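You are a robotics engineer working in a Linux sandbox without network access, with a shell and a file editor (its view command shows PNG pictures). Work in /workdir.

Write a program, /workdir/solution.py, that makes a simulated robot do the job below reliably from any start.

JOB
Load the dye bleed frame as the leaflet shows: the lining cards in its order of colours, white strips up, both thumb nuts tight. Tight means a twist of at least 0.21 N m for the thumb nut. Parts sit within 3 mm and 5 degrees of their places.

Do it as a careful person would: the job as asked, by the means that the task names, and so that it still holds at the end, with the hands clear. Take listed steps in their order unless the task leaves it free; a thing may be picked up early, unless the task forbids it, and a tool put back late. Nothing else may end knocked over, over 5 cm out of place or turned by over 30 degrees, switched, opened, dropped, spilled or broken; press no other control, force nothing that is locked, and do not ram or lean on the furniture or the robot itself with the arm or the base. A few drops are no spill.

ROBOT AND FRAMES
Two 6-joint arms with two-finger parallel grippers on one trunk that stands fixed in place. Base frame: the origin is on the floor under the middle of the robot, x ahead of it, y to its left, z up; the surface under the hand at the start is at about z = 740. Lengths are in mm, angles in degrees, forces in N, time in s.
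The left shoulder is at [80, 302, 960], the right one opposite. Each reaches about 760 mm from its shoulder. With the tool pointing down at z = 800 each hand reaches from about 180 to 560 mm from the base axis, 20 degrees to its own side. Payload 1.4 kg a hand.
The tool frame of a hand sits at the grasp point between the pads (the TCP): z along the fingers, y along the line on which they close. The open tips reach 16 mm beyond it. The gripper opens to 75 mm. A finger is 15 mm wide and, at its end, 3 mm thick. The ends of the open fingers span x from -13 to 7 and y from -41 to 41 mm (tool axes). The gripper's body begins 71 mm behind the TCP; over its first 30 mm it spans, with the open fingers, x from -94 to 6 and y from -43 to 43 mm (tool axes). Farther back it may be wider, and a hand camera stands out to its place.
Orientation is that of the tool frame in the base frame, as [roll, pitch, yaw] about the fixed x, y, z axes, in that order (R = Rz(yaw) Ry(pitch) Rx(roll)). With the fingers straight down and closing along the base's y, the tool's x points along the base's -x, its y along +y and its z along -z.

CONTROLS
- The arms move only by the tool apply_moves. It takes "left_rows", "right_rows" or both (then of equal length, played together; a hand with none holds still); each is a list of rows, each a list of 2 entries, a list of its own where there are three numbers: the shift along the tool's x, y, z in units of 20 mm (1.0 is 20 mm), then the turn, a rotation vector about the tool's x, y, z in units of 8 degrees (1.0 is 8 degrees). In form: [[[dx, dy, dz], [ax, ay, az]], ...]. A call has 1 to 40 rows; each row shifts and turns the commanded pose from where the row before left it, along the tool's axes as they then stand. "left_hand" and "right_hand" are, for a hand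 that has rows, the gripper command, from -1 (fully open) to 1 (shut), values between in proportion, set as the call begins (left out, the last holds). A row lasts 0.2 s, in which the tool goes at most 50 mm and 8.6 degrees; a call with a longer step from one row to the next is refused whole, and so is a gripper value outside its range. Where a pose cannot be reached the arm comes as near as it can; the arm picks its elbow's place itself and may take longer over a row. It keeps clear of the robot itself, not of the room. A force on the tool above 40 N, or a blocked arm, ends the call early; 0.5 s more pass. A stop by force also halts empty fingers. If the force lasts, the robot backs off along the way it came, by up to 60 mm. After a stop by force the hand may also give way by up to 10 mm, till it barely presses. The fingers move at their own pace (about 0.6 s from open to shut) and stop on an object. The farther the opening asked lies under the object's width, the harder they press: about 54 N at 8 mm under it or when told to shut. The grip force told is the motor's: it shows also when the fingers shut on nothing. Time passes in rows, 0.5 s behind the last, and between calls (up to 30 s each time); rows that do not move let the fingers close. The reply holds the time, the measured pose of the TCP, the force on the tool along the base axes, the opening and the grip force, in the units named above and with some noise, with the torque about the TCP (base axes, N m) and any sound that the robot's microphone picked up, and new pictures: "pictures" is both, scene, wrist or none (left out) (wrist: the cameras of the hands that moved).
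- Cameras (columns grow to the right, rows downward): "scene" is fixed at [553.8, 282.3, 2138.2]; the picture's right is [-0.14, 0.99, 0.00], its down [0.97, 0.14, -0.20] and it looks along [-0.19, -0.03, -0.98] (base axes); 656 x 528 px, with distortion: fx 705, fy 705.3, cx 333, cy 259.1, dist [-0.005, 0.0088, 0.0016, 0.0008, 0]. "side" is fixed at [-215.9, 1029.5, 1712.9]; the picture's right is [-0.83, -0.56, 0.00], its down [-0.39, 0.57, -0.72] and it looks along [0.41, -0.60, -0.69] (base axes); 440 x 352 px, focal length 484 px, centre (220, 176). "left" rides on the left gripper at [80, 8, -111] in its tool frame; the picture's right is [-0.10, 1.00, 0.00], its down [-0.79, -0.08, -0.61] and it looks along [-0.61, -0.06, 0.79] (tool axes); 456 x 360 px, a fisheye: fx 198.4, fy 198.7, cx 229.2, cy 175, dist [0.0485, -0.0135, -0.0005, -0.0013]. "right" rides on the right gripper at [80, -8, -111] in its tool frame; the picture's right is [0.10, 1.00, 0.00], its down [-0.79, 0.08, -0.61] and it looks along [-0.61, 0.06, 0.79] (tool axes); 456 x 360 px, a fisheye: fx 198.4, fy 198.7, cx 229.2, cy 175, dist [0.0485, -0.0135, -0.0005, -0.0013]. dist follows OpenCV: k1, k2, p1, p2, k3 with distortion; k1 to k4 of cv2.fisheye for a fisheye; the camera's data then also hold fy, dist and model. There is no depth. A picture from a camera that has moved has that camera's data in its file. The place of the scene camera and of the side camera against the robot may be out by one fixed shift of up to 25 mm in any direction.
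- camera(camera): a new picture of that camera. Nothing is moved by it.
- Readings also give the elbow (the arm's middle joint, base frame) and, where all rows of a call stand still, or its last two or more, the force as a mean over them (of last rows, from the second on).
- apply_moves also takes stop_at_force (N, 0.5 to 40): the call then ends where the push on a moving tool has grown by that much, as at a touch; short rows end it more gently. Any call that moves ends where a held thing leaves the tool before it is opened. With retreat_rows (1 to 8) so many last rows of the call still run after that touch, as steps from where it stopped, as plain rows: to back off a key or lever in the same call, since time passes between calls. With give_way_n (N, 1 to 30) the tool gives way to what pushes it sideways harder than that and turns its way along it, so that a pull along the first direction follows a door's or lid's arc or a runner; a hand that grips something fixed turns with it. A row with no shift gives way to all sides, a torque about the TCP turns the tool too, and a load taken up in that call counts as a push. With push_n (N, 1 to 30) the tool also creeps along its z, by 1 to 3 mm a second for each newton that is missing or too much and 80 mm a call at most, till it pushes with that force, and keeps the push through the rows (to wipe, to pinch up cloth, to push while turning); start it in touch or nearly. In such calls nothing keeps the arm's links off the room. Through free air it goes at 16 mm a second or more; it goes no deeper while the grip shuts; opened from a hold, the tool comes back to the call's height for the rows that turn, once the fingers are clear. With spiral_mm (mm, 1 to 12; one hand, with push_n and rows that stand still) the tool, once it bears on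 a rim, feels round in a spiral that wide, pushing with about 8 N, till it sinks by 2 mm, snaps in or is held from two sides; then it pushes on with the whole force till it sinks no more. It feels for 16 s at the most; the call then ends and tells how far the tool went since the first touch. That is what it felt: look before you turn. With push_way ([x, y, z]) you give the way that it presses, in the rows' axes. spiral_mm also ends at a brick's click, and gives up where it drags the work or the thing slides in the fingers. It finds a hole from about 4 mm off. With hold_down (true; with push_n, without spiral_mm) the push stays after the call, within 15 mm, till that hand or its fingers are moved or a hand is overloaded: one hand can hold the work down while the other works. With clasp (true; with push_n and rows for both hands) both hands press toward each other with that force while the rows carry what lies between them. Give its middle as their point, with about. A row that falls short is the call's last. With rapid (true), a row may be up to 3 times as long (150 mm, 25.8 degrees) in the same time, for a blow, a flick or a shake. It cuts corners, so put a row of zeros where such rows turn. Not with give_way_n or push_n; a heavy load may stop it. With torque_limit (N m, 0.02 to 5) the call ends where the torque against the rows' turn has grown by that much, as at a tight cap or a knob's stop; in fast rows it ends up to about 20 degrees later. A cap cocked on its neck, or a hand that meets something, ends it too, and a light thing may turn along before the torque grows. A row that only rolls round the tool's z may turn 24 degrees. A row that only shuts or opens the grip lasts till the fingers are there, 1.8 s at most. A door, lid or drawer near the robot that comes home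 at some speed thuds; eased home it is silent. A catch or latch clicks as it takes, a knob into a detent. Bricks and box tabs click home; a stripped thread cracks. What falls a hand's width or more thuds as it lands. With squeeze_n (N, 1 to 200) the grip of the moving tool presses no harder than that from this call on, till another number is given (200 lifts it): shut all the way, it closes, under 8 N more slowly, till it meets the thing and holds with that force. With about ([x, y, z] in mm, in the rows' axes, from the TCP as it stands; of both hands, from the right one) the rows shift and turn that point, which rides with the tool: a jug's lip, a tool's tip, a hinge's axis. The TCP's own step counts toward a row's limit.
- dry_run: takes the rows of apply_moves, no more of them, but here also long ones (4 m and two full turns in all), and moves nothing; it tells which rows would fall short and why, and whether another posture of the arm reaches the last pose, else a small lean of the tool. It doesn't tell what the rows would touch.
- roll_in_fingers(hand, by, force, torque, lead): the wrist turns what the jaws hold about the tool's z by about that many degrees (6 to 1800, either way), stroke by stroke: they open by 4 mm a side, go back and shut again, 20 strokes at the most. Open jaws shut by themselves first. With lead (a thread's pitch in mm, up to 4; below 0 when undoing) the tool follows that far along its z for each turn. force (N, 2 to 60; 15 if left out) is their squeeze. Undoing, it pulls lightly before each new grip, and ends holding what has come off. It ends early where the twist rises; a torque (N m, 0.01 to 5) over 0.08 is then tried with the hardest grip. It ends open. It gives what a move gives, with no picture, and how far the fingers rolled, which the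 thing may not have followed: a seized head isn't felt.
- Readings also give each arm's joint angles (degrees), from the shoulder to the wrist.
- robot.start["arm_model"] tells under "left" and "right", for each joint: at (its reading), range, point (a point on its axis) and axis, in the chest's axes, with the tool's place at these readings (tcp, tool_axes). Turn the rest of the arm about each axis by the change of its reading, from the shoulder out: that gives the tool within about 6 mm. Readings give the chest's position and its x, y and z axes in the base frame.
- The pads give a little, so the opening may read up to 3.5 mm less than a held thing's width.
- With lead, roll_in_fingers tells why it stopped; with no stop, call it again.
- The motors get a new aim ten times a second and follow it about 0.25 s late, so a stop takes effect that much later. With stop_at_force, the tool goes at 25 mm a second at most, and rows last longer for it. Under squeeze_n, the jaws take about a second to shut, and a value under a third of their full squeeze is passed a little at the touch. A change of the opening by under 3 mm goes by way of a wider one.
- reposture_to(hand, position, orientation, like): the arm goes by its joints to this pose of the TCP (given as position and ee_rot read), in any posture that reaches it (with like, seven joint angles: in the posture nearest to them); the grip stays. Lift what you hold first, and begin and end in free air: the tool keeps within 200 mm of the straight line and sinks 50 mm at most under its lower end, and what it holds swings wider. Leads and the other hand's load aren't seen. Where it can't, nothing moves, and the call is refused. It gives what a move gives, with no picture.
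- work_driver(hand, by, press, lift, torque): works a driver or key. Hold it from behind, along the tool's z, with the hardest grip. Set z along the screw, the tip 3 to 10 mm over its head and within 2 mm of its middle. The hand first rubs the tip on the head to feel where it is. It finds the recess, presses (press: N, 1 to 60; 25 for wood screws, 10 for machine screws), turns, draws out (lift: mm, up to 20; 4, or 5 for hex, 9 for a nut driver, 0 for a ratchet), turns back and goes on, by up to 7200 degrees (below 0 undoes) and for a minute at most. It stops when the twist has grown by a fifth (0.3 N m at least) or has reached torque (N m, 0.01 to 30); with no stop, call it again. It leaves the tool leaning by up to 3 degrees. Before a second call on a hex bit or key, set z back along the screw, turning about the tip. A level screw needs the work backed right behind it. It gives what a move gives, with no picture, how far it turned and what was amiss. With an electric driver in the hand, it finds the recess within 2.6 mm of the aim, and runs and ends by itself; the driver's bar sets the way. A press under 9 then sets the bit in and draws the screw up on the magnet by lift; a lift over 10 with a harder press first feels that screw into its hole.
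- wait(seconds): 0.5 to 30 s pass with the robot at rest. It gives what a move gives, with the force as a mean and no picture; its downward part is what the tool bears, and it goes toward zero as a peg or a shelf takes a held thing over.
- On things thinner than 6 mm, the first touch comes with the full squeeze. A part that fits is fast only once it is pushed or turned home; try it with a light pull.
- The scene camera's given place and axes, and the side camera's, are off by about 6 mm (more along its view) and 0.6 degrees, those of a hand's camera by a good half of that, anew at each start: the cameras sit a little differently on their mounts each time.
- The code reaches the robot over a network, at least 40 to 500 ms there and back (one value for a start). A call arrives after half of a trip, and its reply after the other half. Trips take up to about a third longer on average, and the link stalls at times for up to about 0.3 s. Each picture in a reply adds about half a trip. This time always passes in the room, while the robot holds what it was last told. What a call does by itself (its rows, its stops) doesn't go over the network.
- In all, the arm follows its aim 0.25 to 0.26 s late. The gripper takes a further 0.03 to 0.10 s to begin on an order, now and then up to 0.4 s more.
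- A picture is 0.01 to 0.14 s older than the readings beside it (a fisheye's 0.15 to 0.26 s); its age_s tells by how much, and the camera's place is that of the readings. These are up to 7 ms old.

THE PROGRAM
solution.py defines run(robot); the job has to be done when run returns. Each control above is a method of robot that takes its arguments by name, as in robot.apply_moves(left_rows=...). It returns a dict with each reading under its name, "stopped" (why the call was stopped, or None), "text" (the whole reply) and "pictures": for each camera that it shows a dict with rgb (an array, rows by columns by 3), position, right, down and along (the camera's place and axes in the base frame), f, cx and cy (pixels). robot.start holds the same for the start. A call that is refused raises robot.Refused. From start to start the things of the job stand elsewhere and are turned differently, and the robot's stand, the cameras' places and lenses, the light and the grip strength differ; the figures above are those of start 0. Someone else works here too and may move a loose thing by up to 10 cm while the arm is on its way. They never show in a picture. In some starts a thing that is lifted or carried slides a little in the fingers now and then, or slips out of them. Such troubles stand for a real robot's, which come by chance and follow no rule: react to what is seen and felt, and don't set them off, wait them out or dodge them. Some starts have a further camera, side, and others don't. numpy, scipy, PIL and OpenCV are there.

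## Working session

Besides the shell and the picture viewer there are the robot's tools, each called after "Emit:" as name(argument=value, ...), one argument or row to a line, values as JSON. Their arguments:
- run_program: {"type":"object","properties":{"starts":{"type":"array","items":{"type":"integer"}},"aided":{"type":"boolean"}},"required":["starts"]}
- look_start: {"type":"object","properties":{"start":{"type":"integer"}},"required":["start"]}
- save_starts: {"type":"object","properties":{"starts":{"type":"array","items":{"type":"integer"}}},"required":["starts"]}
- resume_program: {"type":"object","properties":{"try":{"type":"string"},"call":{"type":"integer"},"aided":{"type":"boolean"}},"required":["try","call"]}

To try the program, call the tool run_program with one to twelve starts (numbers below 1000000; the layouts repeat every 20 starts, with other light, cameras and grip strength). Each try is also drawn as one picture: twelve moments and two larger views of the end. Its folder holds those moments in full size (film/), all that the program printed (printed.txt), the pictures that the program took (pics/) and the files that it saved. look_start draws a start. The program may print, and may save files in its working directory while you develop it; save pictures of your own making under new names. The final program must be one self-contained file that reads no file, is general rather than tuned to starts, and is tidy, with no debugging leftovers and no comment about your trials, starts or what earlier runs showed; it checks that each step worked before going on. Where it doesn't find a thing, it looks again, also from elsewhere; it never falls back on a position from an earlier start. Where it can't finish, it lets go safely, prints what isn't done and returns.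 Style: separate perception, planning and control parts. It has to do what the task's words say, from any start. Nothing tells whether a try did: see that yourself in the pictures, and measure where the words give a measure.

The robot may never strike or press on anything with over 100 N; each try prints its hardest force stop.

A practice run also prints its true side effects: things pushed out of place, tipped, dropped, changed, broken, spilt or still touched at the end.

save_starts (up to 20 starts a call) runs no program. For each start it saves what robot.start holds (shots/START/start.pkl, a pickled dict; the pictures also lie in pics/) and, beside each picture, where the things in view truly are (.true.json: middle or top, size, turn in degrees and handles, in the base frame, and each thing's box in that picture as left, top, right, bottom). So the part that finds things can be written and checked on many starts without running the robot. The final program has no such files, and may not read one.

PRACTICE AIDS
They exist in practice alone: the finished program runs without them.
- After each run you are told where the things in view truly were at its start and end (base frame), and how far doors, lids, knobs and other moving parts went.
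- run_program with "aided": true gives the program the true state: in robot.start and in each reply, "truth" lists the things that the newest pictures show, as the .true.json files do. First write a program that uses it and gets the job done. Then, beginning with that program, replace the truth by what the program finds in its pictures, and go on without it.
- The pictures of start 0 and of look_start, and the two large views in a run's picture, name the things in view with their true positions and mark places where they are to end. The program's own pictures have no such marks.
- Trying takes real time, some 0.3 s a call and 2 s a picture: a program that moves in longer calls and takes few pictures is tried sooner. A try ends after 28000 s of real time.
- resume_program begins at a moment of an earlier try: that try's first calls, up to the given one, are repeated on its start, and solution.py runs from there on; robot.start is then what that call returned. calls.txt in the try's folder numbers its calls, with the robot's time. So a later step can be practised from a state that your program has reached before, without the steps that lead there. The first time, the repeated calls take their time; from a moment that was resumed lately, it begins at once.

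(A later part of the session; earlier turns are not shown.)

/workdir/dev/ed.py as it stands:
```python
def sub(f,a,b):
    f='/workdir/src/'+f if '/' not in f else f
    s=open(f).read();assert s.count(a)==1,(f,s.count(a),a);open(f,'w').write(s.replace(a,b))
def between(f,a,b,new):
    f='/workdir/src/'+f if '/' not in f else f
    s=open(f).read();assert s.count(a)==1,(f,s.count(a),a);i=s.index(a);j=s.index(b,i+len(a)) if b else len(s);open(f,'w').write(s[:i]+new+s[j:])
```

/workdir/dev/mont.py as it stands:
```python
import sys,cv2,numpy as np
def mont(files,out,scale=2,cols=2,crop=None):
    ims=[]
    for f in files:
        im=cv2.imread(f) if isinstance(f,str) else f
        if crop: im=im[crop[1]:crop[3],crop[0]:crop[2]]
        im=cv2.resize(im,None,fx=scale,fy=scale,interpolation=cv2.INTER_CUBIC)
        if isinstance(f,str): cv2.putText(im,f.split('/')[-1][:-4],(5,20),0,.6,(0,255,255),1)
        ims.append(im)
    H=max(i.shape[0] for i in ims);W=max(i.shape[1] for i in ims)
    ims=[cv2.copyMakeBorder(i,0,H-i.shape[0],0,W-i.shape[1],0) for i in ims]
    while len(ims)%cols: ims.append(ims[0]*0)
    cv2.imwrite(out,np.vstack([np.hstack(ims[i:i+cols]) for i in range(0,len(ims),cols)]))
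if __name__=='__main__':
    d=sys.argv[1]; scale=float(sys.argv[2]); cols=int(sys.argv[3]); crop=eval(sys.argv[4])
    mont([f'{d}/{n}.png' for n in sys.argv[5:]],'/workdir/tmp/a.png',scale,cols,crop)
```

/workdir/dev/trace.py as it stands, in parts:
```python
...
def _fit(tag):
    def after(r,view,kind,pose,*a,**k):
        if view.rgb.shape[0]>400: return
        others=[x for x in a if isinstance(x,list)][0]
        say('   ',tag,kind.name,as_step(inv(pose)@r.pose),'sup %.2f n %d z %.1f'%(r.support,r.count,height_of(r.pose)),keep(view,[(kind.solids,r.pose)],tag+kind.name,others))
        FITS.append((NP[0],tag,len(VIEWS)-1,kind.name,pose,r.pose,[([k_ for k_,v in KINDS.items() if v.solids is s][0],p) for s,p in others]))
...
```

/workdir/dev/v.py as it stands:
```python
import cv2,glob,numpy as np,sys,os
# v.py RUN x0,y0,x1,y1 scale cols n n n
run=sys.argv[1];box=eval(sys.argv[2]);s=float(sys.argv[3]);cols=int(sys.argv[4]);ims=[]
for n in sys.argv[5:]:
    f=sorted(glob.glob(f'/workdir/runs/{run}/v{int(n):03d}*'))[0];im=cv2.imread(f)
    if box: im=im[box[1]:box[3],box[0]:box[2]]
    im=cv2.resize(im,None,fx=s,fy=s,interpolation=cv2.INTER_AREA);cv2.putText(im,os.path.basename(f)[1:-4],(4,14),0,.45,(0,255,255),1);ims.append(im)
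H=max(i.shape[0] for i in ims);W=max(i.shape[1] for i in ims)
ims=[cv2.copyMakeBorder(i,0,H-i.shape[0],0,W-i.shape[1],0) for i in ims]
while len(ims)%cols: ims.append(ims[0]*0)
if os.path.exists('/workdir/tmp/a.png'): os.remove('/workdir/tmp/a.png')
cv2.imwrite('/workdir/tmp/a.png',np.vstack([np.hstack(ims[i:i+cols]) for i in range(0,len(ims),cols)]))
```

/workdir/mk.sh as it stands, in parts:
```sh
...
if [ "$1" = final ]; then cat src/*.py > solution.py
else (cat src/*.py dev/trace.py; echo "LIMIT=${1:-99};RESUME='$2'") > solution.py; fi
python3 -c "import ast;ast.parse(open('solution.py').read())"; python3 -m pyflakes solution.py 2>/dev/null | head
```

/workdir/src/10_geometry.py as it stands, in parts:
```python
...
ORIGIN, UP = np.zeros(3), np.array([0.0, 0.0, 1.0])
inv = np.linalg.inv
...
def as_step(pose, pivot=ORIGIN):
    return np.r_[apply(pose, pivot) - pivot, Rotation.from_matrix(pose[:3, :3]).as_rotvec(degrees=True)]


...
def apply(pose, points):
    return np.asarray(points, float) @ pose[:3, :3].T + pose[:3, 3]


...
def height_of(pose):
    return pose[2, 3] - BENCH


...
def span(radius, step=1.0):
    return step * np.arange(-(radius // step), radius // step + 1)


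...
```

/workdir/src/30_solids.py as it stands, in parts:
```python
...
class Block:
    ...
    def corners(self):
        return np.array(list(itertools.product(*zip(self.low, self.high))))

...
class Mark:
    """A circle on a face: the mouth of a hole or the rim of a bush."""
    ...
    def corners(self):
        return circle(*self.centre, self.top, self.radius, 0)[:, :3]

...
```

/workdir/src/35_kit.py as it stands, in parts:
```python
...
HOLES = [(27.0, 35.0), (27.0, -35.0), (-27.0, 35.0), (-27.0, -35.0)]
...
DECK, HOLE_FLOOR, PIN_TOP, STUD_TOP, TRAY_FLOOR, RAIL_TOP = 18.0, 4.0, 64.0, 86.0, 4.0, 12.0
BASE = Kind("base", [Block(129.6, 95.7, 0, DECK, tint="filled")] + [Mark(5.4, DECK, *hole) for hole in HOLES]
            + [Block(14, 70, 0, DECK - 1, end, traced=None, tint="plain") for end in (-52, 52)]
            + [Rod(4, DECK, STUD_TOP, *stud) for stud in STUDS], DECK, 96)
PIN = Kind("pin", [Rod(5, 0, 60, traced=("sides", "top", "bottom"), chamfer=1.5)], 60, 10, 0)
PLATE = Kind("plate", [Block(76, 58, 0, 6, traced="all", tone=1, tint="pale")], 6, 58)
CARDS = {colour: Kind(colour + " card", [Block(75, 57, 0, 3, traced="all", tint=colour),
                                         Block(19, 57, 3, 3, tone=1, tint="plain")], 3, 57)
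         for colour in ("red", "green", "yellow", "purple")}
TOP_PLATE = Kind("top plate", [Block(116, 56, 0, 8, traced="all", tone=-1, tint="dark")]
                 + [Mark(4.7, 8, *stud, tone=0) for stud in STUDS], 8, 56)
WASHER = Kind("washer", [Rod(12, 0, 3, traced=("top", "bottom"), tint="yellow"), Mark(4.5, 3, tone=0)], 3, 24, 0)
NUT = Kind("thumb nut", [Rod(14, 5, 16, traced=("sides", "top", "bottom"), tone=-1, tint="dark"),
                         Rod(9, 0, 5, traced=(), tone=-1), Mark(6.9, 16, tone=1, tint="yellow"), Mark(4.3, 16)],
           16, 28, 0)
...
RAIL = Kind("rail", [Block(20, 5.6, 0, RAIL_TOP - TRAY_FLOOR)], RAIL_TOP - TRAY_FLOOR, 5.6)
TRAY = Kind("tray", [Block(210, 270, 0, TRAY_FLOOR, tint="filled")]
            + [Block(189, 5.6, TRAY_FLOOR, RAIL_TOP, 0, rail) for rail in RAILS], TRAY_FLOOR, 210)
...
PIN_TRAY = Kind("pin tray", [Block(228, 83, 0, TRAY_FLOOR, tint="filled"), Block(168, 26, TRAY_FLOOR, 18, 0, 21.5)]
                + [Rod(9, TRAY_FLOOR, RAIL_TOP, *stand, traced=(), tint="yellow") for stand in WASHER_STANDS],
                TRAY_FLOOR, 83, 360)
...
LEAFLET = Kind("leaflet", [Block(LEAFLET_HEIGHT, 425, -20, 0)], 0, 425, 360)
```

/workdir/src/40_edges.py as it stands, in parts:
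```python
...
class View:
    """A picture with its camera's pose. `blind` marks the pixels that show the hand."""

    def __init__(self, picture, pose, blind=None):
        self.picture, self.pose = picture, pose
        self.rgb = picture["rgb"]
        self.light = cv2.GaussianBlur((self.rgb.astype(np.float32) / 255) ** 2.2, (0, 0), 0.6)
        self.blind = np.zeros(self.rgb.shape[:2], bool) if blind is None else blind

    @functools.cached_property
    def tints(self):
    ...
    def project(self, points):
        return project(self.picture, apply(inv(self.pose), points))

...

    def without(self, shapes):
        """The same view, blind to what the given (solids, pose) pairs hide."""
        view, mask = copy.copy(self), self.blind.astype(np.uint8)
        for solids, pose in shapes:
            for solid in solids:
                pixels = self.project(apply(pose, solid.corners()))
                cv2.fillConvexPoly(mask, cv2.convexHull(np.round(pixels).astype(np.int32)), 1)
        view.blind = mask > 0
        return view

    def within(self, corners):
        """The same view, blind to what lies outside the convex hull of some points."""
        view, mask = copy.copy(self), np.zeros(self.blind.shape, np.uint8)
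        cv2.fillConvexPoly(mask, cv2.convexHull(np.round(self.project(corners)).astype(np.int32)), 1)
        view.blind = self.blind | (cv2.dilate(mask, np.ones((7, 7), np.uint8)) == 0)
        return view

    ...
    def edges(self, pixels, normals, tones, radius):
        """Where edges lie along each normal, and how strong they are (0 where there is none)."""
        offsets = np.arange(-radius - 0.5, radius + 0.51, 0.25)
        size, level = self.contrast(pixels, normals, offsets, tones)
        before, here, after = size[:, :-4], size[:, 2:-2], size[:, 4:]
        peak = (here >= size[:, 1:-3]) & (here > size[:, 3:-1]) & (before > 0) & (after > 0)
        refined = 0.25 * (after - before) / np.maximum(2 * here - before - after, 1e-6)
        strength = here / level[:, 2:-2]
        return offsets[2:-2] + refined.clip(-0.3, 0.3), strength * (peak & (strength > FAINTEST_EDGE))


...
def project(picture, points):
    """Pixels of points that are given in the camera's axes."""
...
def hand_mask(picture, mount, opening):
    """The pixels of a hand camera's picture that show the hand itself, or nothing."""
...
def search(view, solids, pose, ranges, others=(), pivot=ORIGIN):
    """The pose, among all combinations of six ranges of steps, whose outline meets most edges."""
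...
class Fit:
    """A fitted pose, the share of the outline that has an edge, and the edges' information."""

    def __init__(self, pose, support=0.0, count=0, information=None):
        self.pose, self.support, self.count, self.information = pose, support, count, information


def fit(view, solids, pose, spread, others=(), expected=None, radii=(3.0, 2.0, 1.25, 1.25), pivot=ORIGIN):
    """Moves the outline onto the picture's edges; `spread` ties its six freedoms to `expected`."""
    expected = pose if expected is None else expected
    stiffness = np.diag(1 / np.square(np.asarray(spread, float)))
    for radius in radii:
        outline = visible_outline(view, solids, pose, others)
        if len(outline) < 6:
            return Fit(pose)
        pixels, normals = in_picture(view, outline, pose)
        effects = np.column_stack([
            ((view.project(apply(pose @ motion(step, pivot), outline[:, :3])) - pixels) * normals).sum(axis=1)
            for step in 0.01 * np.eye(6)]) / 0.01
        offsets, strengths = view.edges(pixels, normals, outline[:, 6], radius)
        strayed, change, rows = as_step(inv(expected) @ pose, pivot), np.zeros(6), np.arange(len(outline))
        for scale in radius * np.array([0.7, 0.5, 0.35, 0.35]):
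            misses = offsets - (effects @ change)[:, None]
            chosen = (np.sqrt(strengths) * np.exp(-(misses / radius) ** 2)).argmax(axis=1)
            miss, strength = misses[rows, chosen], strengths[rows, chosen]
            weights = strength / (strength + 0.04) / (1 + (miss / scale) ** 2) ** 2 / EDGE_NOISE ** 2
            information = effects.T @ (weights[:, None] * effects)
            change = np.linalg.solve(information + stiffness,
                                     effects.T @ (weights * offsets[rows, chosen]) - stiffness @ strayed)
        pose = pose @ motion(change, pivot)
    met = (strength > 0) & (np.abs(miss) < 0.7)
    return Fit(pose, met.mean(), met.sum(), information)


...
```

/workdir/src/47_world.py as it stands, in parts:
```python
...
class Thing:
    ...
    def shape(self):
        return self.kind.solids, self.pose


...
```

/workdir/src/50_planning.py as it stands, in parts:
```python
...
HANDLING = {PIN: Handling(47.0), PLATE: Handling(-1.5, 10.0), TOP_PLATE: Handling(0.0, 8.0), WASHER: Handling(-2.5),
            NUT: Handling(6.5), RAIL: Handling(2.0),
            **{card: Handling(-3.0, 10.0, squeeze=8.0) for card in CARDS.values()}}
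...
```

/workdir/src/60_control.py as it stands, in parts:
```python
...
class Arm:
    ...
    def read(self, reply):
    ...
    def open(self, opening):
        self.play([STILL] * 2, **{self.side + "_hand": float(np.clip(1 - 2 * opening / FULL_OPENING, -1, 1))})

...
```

```bash
cd /workdir && cat dev/ed.py && cat > dev/fits.py <<'E'
exec(open('/workdir/dev/lib.py').read())
KINDS={k.name:k for k in [BASE,PIN,PLATE,TOP_PLATE,WASHER,NUT,TRAY,PIN_TRAY,LEAFLET,RAIL]+list(CARDS.values())}
def load(run):
    V,F=pickle.load(open(f'/workdir/runs/{run}/views.pkl','rb'));out={}
    for n,tag,vi,kind,pose,res,others in F:
        call,side,pic,cpose,mount,opening,joints=V[vi][:7]
        out[n]=dict(n=n,tag=tag,call=call,kind=KINDS[kind],pose=pose,res=res,others=[(KINDS[k].solids,p) for k,p in others],pic=pic,cpose=cpose,mount=mount,opening=opening,tool=cpose@inv(mount),truth=V[vi][7] if len(V[vi])>7 else None)
    return out
def view_of(f): return View(f['pic'],f['cpose'],hand_mask(f['pic'],f['mount'],f['opening']))
E
python3 - <<'E'
exec(open('/workdir/dev/ed.py').read())
sub('src/40_edges.py','''    """A fitted pose, the share of the outline that has an edge, and the edges' information."""

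    def __init__(self, pose, support=0.0, count=0, information=None):
        self.pose, self.support, self.count, self.information = pose, support, count, information
''','''    """A fitted pose, the share of the outline that has an edge, the evidence that speaks for it
    (clear edges less missing ones), and the edges' information."""

    def __init__(self, pose, support=0.0, evidence=0.0, information=None):
        self.pose, self.support, self.evidence, self.information = pose, support, evidence, information
''')
sub('src/40_edges.py','''    met = (strength > 0) & (np.abs(miss) < 0.7)
    return Fit(pose, met.mean(), met.sum(), information)
''','''    met, clarity = (strength > 0) & (np.abs(miss) < 0.7), strength / (strength + 0.04) * np.exp(-(miss / 0.8) ** 2)
    return Fit(pose, met.mean(), np.sum(clarity - 0.3), information)
''')
sub('dev/trace.py',"'sup %.2f n %d z %.1f'%(r.support,r.count,","'sup %.2f ev %.0f z %.1f'%(r.support,r.evidence,")
E
cat > tmp/t1.py <<'E'
exec(open('/workdir/dev/fits.py').read())
PLATE.solids[0].tone=0
HOLE_MOUTHS=[Mark(7.5,DECK,*h) for h in HOLES]
def trial(view,kind,pose,others):
    pivot = min(kind.face, HANDLING[kind].tips + 5) * UP
    r=0.01 if kind.is_round else 1
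    a=fit(view,kind.solids,pose,[.05]*6,others,radii=(1.25,),pivot=pivot)
    b=fit(view,kind.solids,pose,[1.2,.7,1,1.5,1.2,r],others,radii=(3,2,1.25,1.25),pivot=pivot)
    s=search(view, kind.solids, pose, [span(9, 1.5), span(1.5, 1.5), span(7.5, 1.5), [0], span(30, 2), [0]],others, pivot)
    c=fit(view,kind.solids,s,[1.5,.7,1.5,2,4,r],others,pivot=pivot)
    return a,b,c,pivot
for run in ['017_start0','017_start10']:
    F=load(run);ref=None;prev=None
    for f in F.values():
        if f['tag']=='level' and f['kind'] is not BASE: ref=None
        if f['tag']!='held': continue
        first=ref is None
        if first: ref=inv(f['tool'])@f['pose'];cnt=0
        nb=F.get(f['n']+1);others=f['others']
        if nb and nb['kind'] is BASE:
            d=nb['res']@inv(others[0][1]);others=[(s,d@p) for s,p in others]
        v=view_of(f).without([(HOLE_MOUTHS,others[0][1])]);pose=f['tool']@ref
        a,b,c,pv=trial(v,f['kind'],pose,others)
        print(run[-2:],f['n'],f['kind'].name[:5],'z%3d'%height_of(pose),'|%.2f %3.0f'%(a.support,a.evidence),'|%.2f %3.0f'%(b.support,b.evidence),as_step(inv(pose)@b.pose).round(1),'|%.2f %3.0f'%(c.support,c.evidence),as_step(inv(pose)@c.pose,pv).round(0))
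        cnt+=1
        if cnt==2: ref=inv(f['tool'])@b.pose
E
python3 tmp/t1.py
```

```text
def sub(f,a,b):
    f='/workdir/src/'+f if '/' not in f else f
    s=open(f).read();assert s.count(a)==1,(f,s.count(a),a);open(f,'w').write(s.replace(a,b))
def between(f,a,b,new):
    f='/workdir/src/'+f if '/' not in f else f
    s=open(f).read();assert s.count(a)==1,(f,s.count(a),a);i=s.index(a);j=s.index(b,i+len(a)) if b else len(s);open(f,'w').write(s[:i]+new+s[j:])
t0 14 pin z 29 |0.98  18 |0.98  20 [-0.3 -0.3  0.6 -0.   0.2 -0. ] |0.91  18 [ 8. -1. -7.  2. 18. -0.]
t0 15 pin z 48 |0.87  16 |0.91  19 [-0.4  0.5  0.5  1.1  0.2 -0. ] |0.87  20 [-1. -0. -5.  1. -3.  0.]
t0 17 pin z 17 |0.90  11 |0.93  11 [-0.3 -0.1  0.1 -0.4  0.3  0. ] |0.93  11 [-0.  0.  0. -0.  0.  0.]
t0 19 pin z 19 |0.77   9 |0.81   9 [ 0.1  0.1 -0.1  0.2 -0.1 -0. ] |0.77   9 [-0. -0. -0.  0. -1.  0.]
t0 21 pin z  8 |0.00   0 |0.00   0 [ 0.  0.  0. -0. -0.  0.] |0.00   0 [ 0. -0.  0. -0. -0.  0.]
t0 27 pin z 27 |0.86  16 |0.96  21 [ 1.4  0.   0.2  0.6 -0.7 -0. ] |0.91  22 [ 2. -1. -8.  1.  5. -0.]
t0 28 pin z 51 |0.78  16 |1.00  24 [ 0.9 -0.2  0.6  0.3 -0.4 -0. ] |0.96  23 [-3. -0.  4.  0. -3.  0.]
t0 30 pin z 19 |0.97  14 |0.97  14 [ 0.1 -0.1 -0.   0.1 -0.   0. ] |0.67  11 [ -3.  -0.  -8.  -1. -27.  -0.]
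t0 32 pin z 20 |1.00  15 |1.00  17 [-0.1 -0.3  0.1 -0.2  0.1 -0. ] |1.00  16 [-1.  0.  1. -0. -1. -0.]
t0 34 pin z 21 |1.00  14 |1.00  16 [ 0.1 -0.5  0.1 -0.7 -0.  -0. ] |1.00  16 [ 0.  0.  0. -1. -0. -0.]
t0 36 pin z 23 |1.00  14 |1.00  15 [-0.  -0.3 -0.  -0.3  0.  -0. ] |1.00  15 [ 0.  0. -0. -0.  0. -0.]
t0 38 pin z 21 |1.00  12 |1.00  12 [ 0.1 -0.3  0.  -0.4 -0.  -0. ] |1.00  12 [-1.  0.  1. -1. -1. -0.]
t0 40 pin z 19 |1.00   8 |1.00   8 [-0.1 -0.3  0.1 -0.2  0.1 -0. ] |1.00   7 [-4. -0.  4. -0. -1.  0.]
t0 47 pin z 30 |0.81  14 |0.98  20 [ 2.2 -0.2  0.2  0.1 -1.   0. ] |0.94  22 [ 3. -0. -9.  1.  6. -0.]
t0 48 pin z 52 |0.83  17 |0.93  21 [ 2.  -0.4  0.4 -0.1 -0.8 -0. ] |0.93  20 [-1. -0.  2. -0. -3. -0.]
t0 50 pin z 22 |0.97  13 |1.00  15 [ 0.9 -0.1 -0.3  0.2 -0.6 -0. ] |1.00  22 [ -4.   0.  -8.  -2. -19.  -0.]
t0 52 pin z 20 |1.00  11 |1.00  13 [ 0.2 -0.1  0.   0.3 -0.2  0. ] |0.64  11 [ -6.  -0.  -4.  -1. -25.  -0.]
t0 54 pin z 20 |0.96  10 |0.96  12 [ 0.5 -0.2 -0.1  0.1 -0.3 -0. ] |0.88  19 [ -6.   0.  -4.  -2. -21.  -1.]
t0 56 pin z 12 |0.88   7 |0.96  10 [ 0.7 -0.2 -0.2  0.1 -0.4 -0. ] |1.00  12 [  1.  -1.  -7.  -1. -12.  -0.]
t0 62 pin z 29 |0.69  10 |0.88  16 [ 0.8  0.4  0.6  0.6 -0.5  0. ] |0.85  17 [ 3. -0. -7.  1.  6. -0.]
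t0 63 pin z 47 |0.53   1 |0.66   7 [ 1.2  0.8  0.6  1.5 -0.6 -0. ] |0.83  12 [ -4.  -0.  -5.   0. -23.   0.]
t0 65 pin z 21 |0.62   2 |0.79   3 [-0.5 -0.1  0.1 -0.8  0.3 -0. ] |0.72   4 [ -4.   1.  -3.  -1. -25.  -0.]
t0 67 pin z 20 |0.65   0 |0.56   1 [-0.4 -0.5  0.1 -1.1  0.3 -0. ] |0.58   0 [ -4.   1.  -3.  -1. -25.  -0.]
t0 69 pin z 18 |0.53  -1 |0.55   2 [ 0.3 -0.7  0.3 -0.8 -0.  -0. ] |0.75   5 [  2.  -1.  -7.   0. -28.   0.]
t0 71 pin z 21 |0.70   8 |0.94  16 [ 0.2 -0.8 -0.3 -1.1 -0.2  0. ] |0.87  11 [  1.  -1.  -7.  -1. -27.  -0.]
t0 73 pin z 30 |0.61   5 |0.84  11 [ 0.4 -1.  -0.1 -1.6 -0.2 -0. ] |0.84  11 [ 0.  1. -0. -2. -0.  0.]
t0 75 pin z 31 |0.68   3 |0.83   6 [-1.1 -0.4 -0.2 -0.8  0.3 -0. ] |0.71   5 [  2.   0.  -6.  -1. -16.  -0.]
t0 77 pin z 29 |0.57   0 |0.59   2 [-0.4 -0.4  0.1 -0.9  0.3 -0. ] |0.69   4 [ -4.   0.  -3.  -2. -29.  -0.]
t0 79 pin z 29 |0.55   1 |0.61   3 [-0.5 -0.6  0.1 -1.   0.3 -0. ] |0.87   7 [ -3.   1.  -2.  -2. -25.  -0.]
t0 81 pin z 19 |0.57  -1 |0.46   0 [ 0.2 -0.7 -0.2 -0.9 -0.2  0. ] |0.64   1 [10. -2. -7. -0.  3.  0.]
10 14 pin z 27 |0.98  19 |0.98  21 [-0.3 -0.3  0.5 -0.4  0.2  0. ] |1.00  21 [-1.  0.  2. -0. -0. -0.]
10 15 pin z 49 |1.00  21 |1.00  23 [-0.5  0.2  0.4  0.4  0.3  0. ] |1.00  23 [-0. -0.  1.  0.  0. -0.]
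10 17 pin z 18 |1.00  14 |1.00  15 [-0.8  0.1  0.3 -0.2  0.5 -0. ] |1.00  14 [ 1.  0. -2. -0.  5.  0.]
10 19 pin z 18 |1.00  14 |1.00  14 [-0.4  0.   0.2 -0.1  0.3 -0. ] |0.82  16 [ -8.   1.  -7.  -1. -11.  -0.]
10 21 pin z 20 |1.00  16 |1.00  17 [-0.7 -0.   0.3 -0.3  0.5  0. ] |1.00  15 [ 2.  0. -2.  0.  6. -0.]
10 23 pin z 20 |1.00  16 |1.00  17 [-0.7 -0.   0.3 -0.2  0.5 -0. ] |1.00  15 [ 2.  0. -2.  0.  6. -0.]
10 25 pin z 20 |1.00  16 |1.00  16 [-0.7 -0.1  0.3 -0.3  0.5 -0. ] |1.00  14 [ 2.  0. -2.  0.  6. -0.]
10 27 pin z 17 |1.00  10 |1.00  10 [-0.2  0.4  0.   0.5  0.1  0. ] |1.00   9 [ 1. -0. -2.  1.  5. -0.]
10 29 pin z 18 |1.00  11 |1.00  12 [-0.7 -0.3  0.1 -0.6  0.4  0. ] |1.00  11 [ 2. -0. -3.  0. 10. -0.]
10 31 pin z 19 |1.00  11 |1.00  12 [-0.7  0.2  0.2  0.2  0.4 -0. ] |1.00  10 [ 3. -0. -4.  1. 10. -0.]
10 33 pin z 17 |1.00  14 |1.00  14 [-0.2  0.1  0.2  0.1  0.1 -0. ] |1.00  14 [-0.  0.  0.  0.  0. -0.]
10 35 pin z 19 |1.00  10 |1.00  10 [-0.4 -0.3  0.1 -0.6  0.3 -0. ] |1.00  10 [-0.  0.  0. -1.  2.  0.]
10 37 pin z 20 |1.00  12 |1.00  12 [-0.4  0.2  0.2  0.2  0.3  0. ] |1.00  11 [ 1. -0. -1.  0.  6. -0.]
10 39 pin z 20 |1.00  12 |1.00  12 [-0.5  0.2  0.2  0.2  0.3 -0. ] |1.00  11 [ 1.  0. -1.  0.  8. -0.]
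10 41 pin z 17 |1.00   9 |1.00   9 [-0.4  0.3  0.2  0.3  0.2  0. ] |1.00   7 [ 2. -0. -3.  1.  9. -0.]
10 43 pin z 22 |1.00  16 |1.00  17 [-0.3 -0.   0.3 -0.2  0.2 -0. ] |1.00  17 [-0.  0.  0. -0.  0.  0.]
10 45 pin z 21 |1.00  16 |1.00  16 [-0.5 -0.   0.2 -0.2  0.3  0. ] |0.86  19 [ -8.   1.  -8.  -1. -12.  -0.]
10 47 pin z 10 |1.00   8 |1.00   8 [-0.1  0.1  0.1  0.1  0.1  0. ] |1.00   6 [ 3. -0. -4.  0.  9. -0.]
10 53 pin z 29 |0.90  20 |0.98  24 [ 0.5  0.3  0.5  0.4 -0.   0. ] |0.92  22 [ 9. -1. -7.  1. 16. -0.]
10 54 pin z 50 |0.90  18 |0.94  22 [ 0.6 -0.2  0.2 -0.3 -0.3 -0. ] |0.94  22 [ 2.  0. -1. -0.  0.  0.]
10 56 pin z 21 |0.84  12 |0.87  11 [ 0.5 -0.1  0.  -0.  -0.2  0. ] |0.94  22 [ -7.   1.   2.  -2. -18.  -0.]
10 58 pin z 20 |0.86  11 |0.87  11 [ 0.   0.1  0.3  0.3  0.1 -0. ] |0.90  18 [ -8.   1.   3.  -1. -17.  -0.]
10 60 pin z 20 |0.83  10 |0.83  11 [ 0.4 -0.   0.1  0.2 -0.2  0. ] |0.96  22 [ -7.   0.   2.  -2. -19.  -0.]
10 62 pin z 11 |0.76   3 |0.81   5 [ 0.3 -1.   0.1 -0.9 -0.  -0. ] |1.00  12 [ -7.   0.   3.  -2. -24.  -0.]
10 68 pin z 25 |0.73   8 |0.94  20 [ 0.5 -0.5  0.3 -0.  -0.3 -0. ] |0.81  16 [-2. -1. -8.  2. -1. -0.]
10 69 pin z 49 |0.92  10 |0.90  12 [-0.2 -0.4  0.7 -0.3  0.3  0. ] |0.90  13 [-2.  0. -2. -1. -5. -0.]
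10 71 pin z 20 |0.97   6 |0.94   7 [-0.8  0.2  0.3  0.3  0.4  0. ] |0.65   3 [ -5.   0.  -0.  -0. -20.  -0.]
10 73 pin z 21 |1.00  11 |1.00  12 [-0.3  0.   0.4  0.3  0.1 -0. ] |1.00  11 [ 1. -0.  0.  1.  3. -0.]
10 75 pin z 20 |1.00   9 |1.00  10 [-0.4  0.   0.4  0.1  0.2 -0. ] |1.00  10 [ 1. -0. -0.  0.  4. -0.]
10 77 pin z  7 |0.92   5 |0.92   5 [-0.2  0.   0.3  0.2  0.1 -0. ] |0.97   8 [ -7.   0.   1.  -1. -18.  -0.]
10 83 pin z 29 |0.87  13 |1.00  19 [ 2.2 -0.6  0.7 -0.9 -1.  -0. ] |0.96  19 [ 5.  0. -3. -0. 11.  0.]
10 84 pin z 49 |0.79  17 |0.95  24 [ 2.  -0.5  0.7 -0.6 -0.9 -0. ] |0.94  25 [-2.  0.  1. -1. -5. -0.]
10 86 pin z 20 |0.95  11 |0.95  11 [-0.2  0.   0.1  0.   0.1 -0. ] |1.00   8 [ 7. -0. -7.  0. 15. -0.]
10 88 pin z 19 |1.00  12 |1.00  11 [-0.1  0.1  0.1  0.   0.1  0. ] |1.00  10 [ 4. -0. -4.  1.  9. -0.]
10 90 pin z  9 |0.00   0 |0.00   0 [ 0.  0.  0.  0.  0. -0.] |0.00   0 [-0. -0.  0.  0.  0. -0.]
10 96 plate z 34 |0.47   4 |0.90  40 [ 0.6 -0.2  0.7  0.2  0.3  0.1] |0.66  21 [  9.   3.   1.   0. -35.   0.]
10 97 plate z 33 |0.41   2 |1.00  50 [ 0.8 -0.3  0.6  0.5  0.2  0. ] |1.00  51 [ 1. -0.  1.  1.  0.  0.]
10 104 plate z 33 |0.18 -16 |0.72  25 [-0.8  0.2  1.8  0.9 -2.5  0.9] |0.93  40 [ 4. -0.  1.  0.  0.  0.]
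10 105 plate z 31 |0.12 -19 |0.70  27 [-0.9  0.1  2.1  1.2 -2.6  1.1] |0.60  22 [  9.   3.   4.   2. -27.   1.]
10 109 plate z 36 |0.41   0 |0.90  38 [ 0.  -0.1  1.1  0.5  0.3  0. ] |0.89  38 [ 0. -0.  1.  1.  0.  0.]
10 110 plate z102 |0.51  12 |0.77  34 [-0.6 -0.   1.1  0.6 -0.6  0.3] |0.77  34 [-1. -0.  1.  1. -1.  0.]
10 112 plate z 87 |0.72  25 |0.93  38 [ 1.2 -0.2 -0.3  0.1  0.7 -0.4] |0.93  38 [ 1. -0. -0.  0.  1. -0.]
10 114 plate z 88 |0.74  26 |0.72  26 [-0.1 -0.1  0.  -0.1  0.1 -0.2] |0.73  26 [-0. -0.  0. -0.  0. -0.]
10 116 plate z 88 |0.74  26 |0.74  25 [ 0.  -0.  -0.   0.   0.  -0.1] |0.74  25 [ 0. -0.  0.  0.  0. -0.]
10 118 plate z 78 |0.72  23 |0.87  34 [ 1.1 -0.2 -0.2  0.1  0.7 -0.3] |0.86  33 [ 1. -0. -0.  0.  1. -0.]
10 120 plate z 69 |0.73  25 |0.73  25 [ 0.  -0.1 -0.1 -0.2  0.1 -0.2] |0.73  25 [ 0. -0. -0. -0.  0. -0.]
10 122 plate z 68 |0.75  24 |0.71  26 [-0.1 -0.1 -0.1 -0.2  0.4 -0.2] |0.72  26 [-0. -0. -0. -0.  0. -0.]
10 124 plate z 66 |0.75  25 |0.74  26 [-0.1 -0.1 -0.  -0.2  0.3 -0.2] |0.73  26 [-0. -0. -0. -0.  0. -0.]
10 126 plate z 56 |0.74  23 |0.74  25 [-0.1 -0.1  0.   0.   0.3 -0.1] |0.74  25 [ 0. -0. -0. -0.  0. -0.]
10 132 red c z 35 |0.27 -19 |0.86  53 [-1.2 -0.2  2.1 -0.6 -0.4 -0.5] |0.87  52 [-2. -0.  2. -1. -0. -1.]
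10 133 red c z102 |0.36  -5 |0.85  53 [-1.3 -0.2  2.1 -0.7 -0.4 -0.5] |0.85  54 [-1. -0.  2. -1. -0. -1.]
10 135 red c z 88 |0.92  54 |0.95  56 [-0.4  0.1  0.3  0.   0.1  0. ] |0.95  55 [-0.  0.  0.  0.  0. -0.]
10 137 red c z 89 |0.18 -26 |0.60  28 [ 1.4  0.1 -2.2 -1.2 -2.8 -0.1] |0.90  57 [-0.  0. -2.  0. -4.  0.]
10 139 red c z 90 |0.16 -27 |0.86  53 [-0.3  0.2 -1.4  0.7 -3.9  0.4] |0.90  58 [-0.  0. -2.  1. -4.  0.]
10 141 red c z 78 |0.16 -26 |0.86  52 [-0.2  0.1 -1.5  0.6 -4.   0.4] |0.85  53 [-0.  0. -2.  1. -4.  0.]
10 143 red c z 66 |0.14 -24 |0.85  47 [ 0.   0.1 -1.6  0.6 -4.2  0.4] |0.83  48 [ 0.  0. -2.  0. -4.  0.]
10 145 red c z 67 |0.14 -26 |0.85  49 [ 0.   0.1 -1.6  0.5 -4.2  0.4] |0.81  49 [ 0.  0. -2.  0. -4.  0.]
10 147 red c z 60 |0.18 -23 |0.88  46 [-0.1  0.1 -1.5  0.5 -4.1  0.3] |0.85  46 [ 0.  0. -2.  0. -4.  0.]
10 153 plate z 34 |0.16 -19 |0.93  40 [0.8 0.  1.5 0.4 0.1 0.5] |0.91  39 [ 1. -0.  2.  0.  0.  1.]
10 154 plate z 33 |0.17 -20 |0.96  45 [ 1.1 -0.3  1.3  0.3  0.  -0. ] |0.97  46 [ 1. -0.  1.  0.  0. -0.]
10 158 plate z 34 |0.44   6 |0.89  41 [-0.4 -0.2  1.1 -0.1  0.2  0.2] |0.89  42 [-1. -0.  1. -0.  0.  0.]
10 159 plate z 34 |0.30   1 |0.97  49 [-0.3 -0.3  1.1  0.   0.2  0.1] |0.99  49 [-0. -0.  1.  0.  0.  0.]
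10 172 plate z 35 |0.76  23 |0.89  43 [-0.6 -0.2  1.1  0.4  0.2  0. ] |0.89  43 [-1. -0.  1.  0.  0.  0.]
10 173 plate z 35 |0.59  19 |0.99  51 [-0.5 -0.4  1.1  0.6  0.2 -0.2] |0.99  51 [-1. -0.  1.  1.  0. -0.]
```

```bash
cd /workdir && python3 dev/v.py 017_start0 340,150,560,400 1.3 4 62 63 65 67 69 71 73 75 77 79 81 84
```

```text
(no output)
```

View /workdir/tmp/a.png

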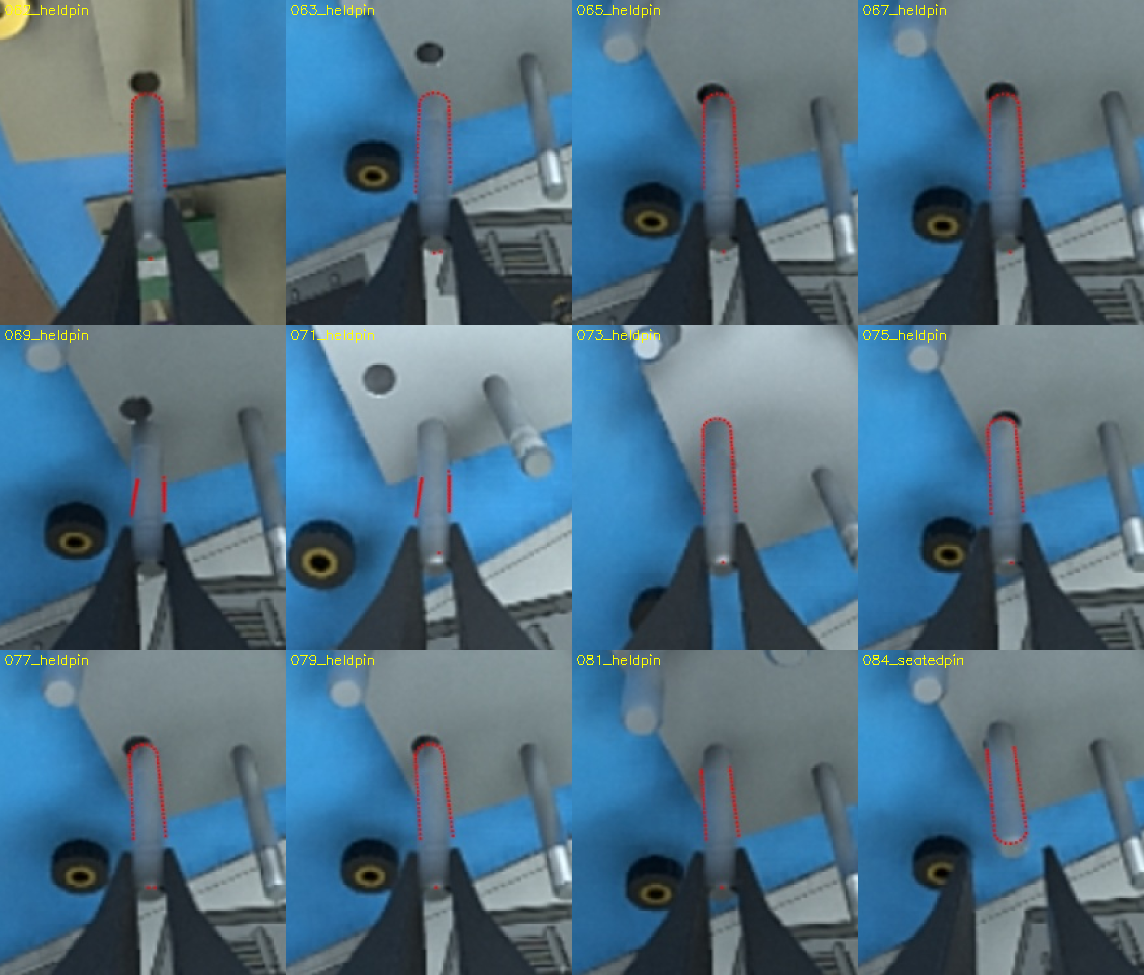

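```bash
cd /workdir && python3 - <<'E'
exec(open('/workdir/dev/ed.py').read())
sub('src/40_edges.py','''    """A picture with its camera's pose. `blind` marks the pixels that show the hand."""
''','''    """A picture with its camera's pose. `blind` marks the pixels that are to be ignored, `dark`
    those in which anything shows lighter than its background."""
''')
sub('src/40_edges.py','''        self.blind = np.zeros(self.rgb.shape[:2], bool) if blind is None else blind
''','''        self.dark = np.zeros(self.rgb.shape[:2], bool)
        self.blind = self.dark if blind is None else blind
''')
between('src/40_edges.py','    def without(self, shapes):','    def within(','''    def covered(self, shapes):
        """The pixels that some (solids, pose) pairs cover."""
        mask = np.zeros(self.blind.shape, np.uint8)
        for solids, pose in shapes:
            for solid in solids:
                pixels = self.project(apply(pose, solid.corners()))
                cv2.fillConvexPoly(mask, cv2.convexHull(np.round(pixels).astype(np.int32)), 1)
        return mask > 0

    def without(self, shapes):
        """The same view, blind to what the shapes hide."""
        view = copy.copy(self)
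        view.blind = self.blind | self.covered(shapes)
        return view

    def against(self, holes):
        """The same view, knowing of some dark holes and blind to their rims."""
        view = copy.copy(self)
        view.dark = self.covered(holes)
        view.blind = self.blind | (cv2.dilate(view.dark.astype(np.uint8), np.ones((5, 5), np.uint8)) > view.dark)
        return view

''')
sub('src/40_edges.py','''        offsets = np.arange(-radius - 0.5, radius + 0.51, 0.25)
''','''        offsets, (u, v) = np.arange(-radius - 0.5, radius + 0.51, 0.25), np.round(pixels).astype(int).T
        tones = np.where(self.dark[v, u], 1, tones)
''')
E
cat > tmp/t1.py <<'E'
exec(open('/workdir/dev/fits.py').read())
MOUTHS=[Mark(5.4,DECK,*h) for h in HOLES]
for run in ['017_start0','017_start10']:
    F=load(run);ref=None;prev=None
    for f in F.values():
        if f['tag']=='level' and f['kind'] is not BASE: ref=None
        if f['tag']!='held' or f['kind'] is not PIN: continue
        first=ref is None
        if first:
            ref=inv(f['tool'])@f['pose'];r0=ref;print('grasp: tip',ref[:3,3].round(1),'grip',apply(ref,[0,0,52]).round(1))
        nb=F.get(f['n']+1);others=f['others']
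        if nb and nb['kind'] is BASE:
            d=nb['res']@inv(others[0][1]);others=[(s,d@p) for s,p in others]
        v=view_of(f).against([(MOUTHS,others[0][1])]);pose=f['tool']@ref
        b=fit(v,PIN.solids,pose,[.8,.4,.4,1,1.5,.01],others,radii=(3,2,1.25,1.25),pivot=52*UP)
        ref=inv(f['tool'])@b.pose
        print(run[-2:],f['n'],'z%3d'%height_of(pose),'|%.2f %3.0f'%(b.support,b.evidence),'tip',ref[:3,3].round(1),'grip',apply(ref,[0,0,52]).round(1),'d',(inv(r0)@ref)[:3,3].round(1))
E
python3 tmp/t1.py
```

```text
grasp: tip [ 9.2 -0.4 63.8] grip [ 0.   0.  12.6]
t0 14 z 29 |0.98  20 tip [ 9.2 -0.7 63.6] grip [-0.1 -0.3 12.4] d [-0.  -0.3  0.2]
t0 15 z 48 |0.91  19 tip [ 9.3  0.  63.5] grip [-0.1 -0.4 12.4] d [-0.1  0.5  0.2]
t0 17 z 16 |0.90  11 tip [ 9.6 -0.  63.4] grip [-0.1 -0.3 12.3] d [-0.5  0.4  0.3]
t0 19 z 18 |0.78   8 tip [ 9.7  0.2 63.4] grip [-0.  -0.4 12.3] d [-0.5  0.6  0.3]
t0 21 z  8 |0.00   0 tip [ 9.7  0.2 63.4] grip [-0.  -0.4 12.3] d [-0.5  0.6  0.3]
grasp: tip [11.3  0.2 62.5] grip [ 2.3 -0.  11.3]
t0 27 z 27 |0.96  21 tip [ 9.8  0.1 62.8] grip [ 2.  -0.4 11.3] d [ 1.5 -0.   0.1]
t0 28 z 51 |1.00  24 tip [10.2  0.  62.5] grip [ 1.6 -0.5 11.2] d [ 1.1 -0.2  0.2]
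t0 30 z 18 |0.89  16 tip [ 9.7 -0.3 62.6] grip [ 1.4 -0.5 11.2] d [ 1.6 -0.4  0.3]
t0 32 z 20 |0.97  17 tip [10.  -0.3 62.5] grip [ 1.4 -0.5 11.2] d [ 1.3 -0.5  0.3]
t0 34 z 21 |1.00  16 tip [ 9.9 -0.4 62.5] grip [ 1.4 -0.4 11.2] d [ 1.4 -0.6  0.3]
t0 36 z 22 |1.00  15 tip [10.2 -0.3 62.5] grip [ 1.5 -0.4 11.2] d [ 1.1 -0.5  0.3]
t0 38 z 21 |1.00  12 tip [10.1 -0.3 62.5] grip [ 1.4 -0.3 11.2] d [ 1.2 -0.5  0.3]
t0 40 z 19 |0.90   8 tip [10.3 -0.4 62.4] grip [ 1.5 -0.4 11.2] d [ 1.  -0.5  0.3]
grasp: tip [11.1  0.5 61.9] grip [ 2.2 -0.  10.7]
t0 47 z 30 |0.96  20 tip [ 8.8  0.3 62.3] grip [ 1.5 -0.1 10.8] d [ 2.4 -0.2  0.1]
t0 48 z 52 |0.91  21 tip [ 8.9  0.1 62.3] grip [ 1.6 -0.2 10.8] d [ 2.3 -0.4  0.1]
t0 50 z 21 |0.93  15 tip [ 8.6 -0.1 62.2] grip [ 1.  -0.4 10.8] d [ 2.5 -0.6  0.2]
t0 52 z 20 |0.86  13 tip [ 8.8 -0.1 62.1] grip [ 0.8 -0.6 10.7] d [ 2.3 -0.5  0.2]
t0 54 z 20 |0.88  12 tip [ 8.7 -0.1 62.1] grip [ 0.7 -0.7 10.7] d [ 2.4 -0.6  0.2]
t0 56 z 12 |0.89  10 tip [ 8.1 -0.1 62.3] grip [ 0.6 -0.7 10.8] d [ 3.1 -0.6  0.2]
grasp: tip [19.5  0.1 59.7] grip [ 1.9 -0.  10.7]
t0 62 z 29 |0.88  15 tip [18.4  0.5 59.9] grip [ 1.5 -0.1 10.7] d [1.1 0.4 0.2]
t0 63 z 47 |0.64   6 tip [17.9  0.7 59.9] grip [ 1.3 -0.3 10.6] d [1.6 0.6 0.3]
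t0 65 z 21 |0.80   4 tip [17.7  0.9 59.9] grip [ 1.1 -0.  10.6] d [1.8 0.8 0.4]
t0 67 z 20 |0.64   3 tip [17.6  0.3 59.8] grip [ 1.  -0.  10.6] d [1.8 0.2 0.5]
t0 69 z 18 |0.51   1 tip [17.8  0.1 59.7] grip [ 0.8 -0.1 10.5] d [1.5 0.  0.5]
t0 71 z 21 |0.94  16 tip [18.1  0.  59.7] grip [ 1.1 -0.3 10.6] d [ 1.3 -0.1  0.4]
t0 73 z 30 |0.77   9 tip [17.8 -0.  59.8] grip [ 1.  -0.1 10.6] d [ 1.6 -0.1  0.4]
t0 75 z 31 |0.79   8 tip [17.6  0.  59.9] grip [ 1.   0.  10.6] d [ 1.8 -0.1  0.4]
t0 77 z 29 |0.66   5 tip [17.7  0.1 59.8] grip [ 1.1  0.1 10.6] d [1.7 0.  0.4]
t0 79 z 29 |0.74   7 tip [17.6 -0.  59.9] grip [ 1.2  0.1 10.5] d [ 1.8 -0.1  0.4]
t0 81 z 19 |0.49  -0 tip [18.   0.  59.8] grip [ 1.3  0.2 10.5] d [ 1.5 -0.1  0.4]
grasp: tip [ 5.4 -0.3 62.8] grip [ 1.  0. 11.]
10 14 z 27 |0.98  21 tip [ 5.5 -0.6 62.7] grip [ 0.8 -0.  10.9] d [-0.1 -0.3  0.1]
10 15 z 49 |1.00  22 tip [ 5.8 -0.1 62.6] grip [ 1.  -0.1 10.8] d [-0.4  0.2  0.2]
10 17 z 18 |1.00  14 tip [ 6.5  0.  62.5] grip [ 1.   0.  10.8] d [-1.1  0.3  0.2]
10 19 z 18 |1.00  13 tip [ 7.1 -0.  62.4] grip [ 1.2  0.1 10.7] d [-1.7  0.3  0.3]
10 21 z 20 |1.00  16 tip [ 7.6 -0.1 62.3] grip [ 1.1  0.1 10.7] d [-2.2  0.2  0.4]
10 23 z 20 |1.00  16 tip [ 8.1 -0.  62.2] grip [ 1.2  0.1 10.6] d [-2.7  0.3  0.4]
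10 25 z 20 |1.00  16 tip [ 8.4 -0.  62.1] grip [ 1.2  0.2 10.6] d [-3.1  0.3  0.5]
10 27 z 17 |1.00   9 tip [ 8.6  0.2 62.1] grip [ 1.4  0.1 10.6] d [-3.3  0.5  0.5]
10 29 z 18 |1.00  12 tip [ 9.  0. 62.] grip [ 1.4  0.1 10.6] d [-3.7  0.3  0.5]
10 31 z 18 |1.00  11 tip [ 9.3  0.2 61.9] grip [ 1.5  0.1 10.5] d [-4.   0.5  0.6]
10 33 z 17 |1.00  13 tip [ 9.3  0.1 61.9] grip [ 1.4  0.1 10.5] d [-4.   0.4  0.6]
10 35 z 19 |1.00  10 tip [ 9.3  0.  61.9] grip [ 1.3  0.1 10.5] d [-4.   0.3  0.6]
10 37 z 19 |1.00  11 tip [ 9.6  0.1 61.8] grip [ 1.3  0.1 10.4] d [-4.3  0.4  0.7]
10 39 z 19 |1.00  12 tip [10.   0.2 61.7] grip [ 1.4  0.1 10.4] d [-4.7  0.5  0.7]
10 41 z 17 |1.00   8 tip [10.1  0.3 61.7] grip [ 1.4  0.  10.4] d [-4.8  0.6  0.8]
10 43 z 22 |0.96  15 tip [10.1  0.1 61.6] grip [ 1.3  0.1 10.4] d [-4.8  0.4  0.8]
10 45 z 21 |1.00  15 tip [10.3  0.1 61.6] grip [ 1.4  0.2 10.4] d [-5.   0.4  0.8]
10 47 z 10 |1.00   7 tip [10.2  0.1 61.6] grip [ 1.3  0.2 10.4] d [-4.9  0.4  0.8]
grasp: tip [11.2 -0.2 63. ] grip [ 2.2  0.  11.7]
10 53 z 29 |0.98  24 tip [10.4  0.1 63. ] grip [ 1.8 -0.1 11.7] d [0.7 0.3 0.1]
10 54 z 50 |0.92  21 tip [10.5 -0.3 62.9] grip [ 1.7  0.  11.7] d [ 0.6 -0.1  0.1]
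10 56 z 21 |0.86  13 tip [10.3 -0.3 62.9] grip [ 1.4  0.  11.7] d [ 0.8 -0.1  0.2]
10 58 z 20 |0.88  13 tip [10.5 -0.3 62.8] grip [ 1.4 -0.  11.6] d [ 0.7 -0.1  0.2]
10 60 z 20 |0.83  12 tip [10.5 -0.4 62.9] grip [ 1.4 -0.1 11.7] d [ 0.7 -0.2  0.2]
10 62 z 11 |0.76   4 tip [10.4 -1.1 62.9] grip [ 1.3 -0.3 11.7] d [ 0.8 -0.9  0.2]
grasp: tip [19.5  0.3 59.9] grip [ 1.8 -0.  11. ]
10 68 z 25 |0.94  20 tip [18.8 -0.3 60. ] grip [ 1.6 -0.4 11. ] d [ 0.7 -0.6  0.1]
10 69 z 50 |0.86  11 tip [19.1  0.  59.9] grip [ 1.7 -0.3 10.9] d [ 0.4 -0.3  0.1]
10 71 z 19 |0.79   4 tip [18.2 -0.3 60.1] grip [ 1.3 -0.3 10.9] d [ 1.3 -0.5  0.3]
10 73 z 20 |0.93  12 tip [19.1 -0.1 59.7] grip [ 1.6 -0.4 10.7] d [ 0.3 -0.4  0.3]
10 75 z 20 |0.98  10 tip [19.1 -0.1 59.6] grip [ 1.5 -0.3 10.7] d [ 0.3 -0.4  0.4]
10 77 z  7 |0.84   4 tip [19.1 -0.1 59.5] grip [ 1.3 -0.3 10.6] d [ 0.3 -0.4  0.5]
grasp: tip [10.2  0.2 61.9] grip [ 1.5 -0.  10.6]
10 83 z 29 |0.96  18 tip [ 7.6 -0.4 62.2] grip [ 0.7  0.1 10.6] d [ 2.6 -0.6  0.2]
10 84 z 49 |0.93  24 tip [ 7.7 -0.4 62.1] grip [ 0.7  0.1 10.6] d [ 2.5 -0.6  0.2]
10 86 z 19 |0.95  11 tip [ 7.7 -0.5 62.1] grip [ 0.6  0.1 10.6] d [ 2.4 -0.6  0.2]
10 88 z 19 |1.00  11 tip [ 7.5 -0.4 62. ] grip [ 0.2  0.  10.5] d [ 2.7 -0.6  0.4]
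10 90 z  9 |0.00   0 tip [ 7.5 -0.4 62. ] grip [ 0.2  0.  10.5] d [ 2.7 -0.6  0.4]
```

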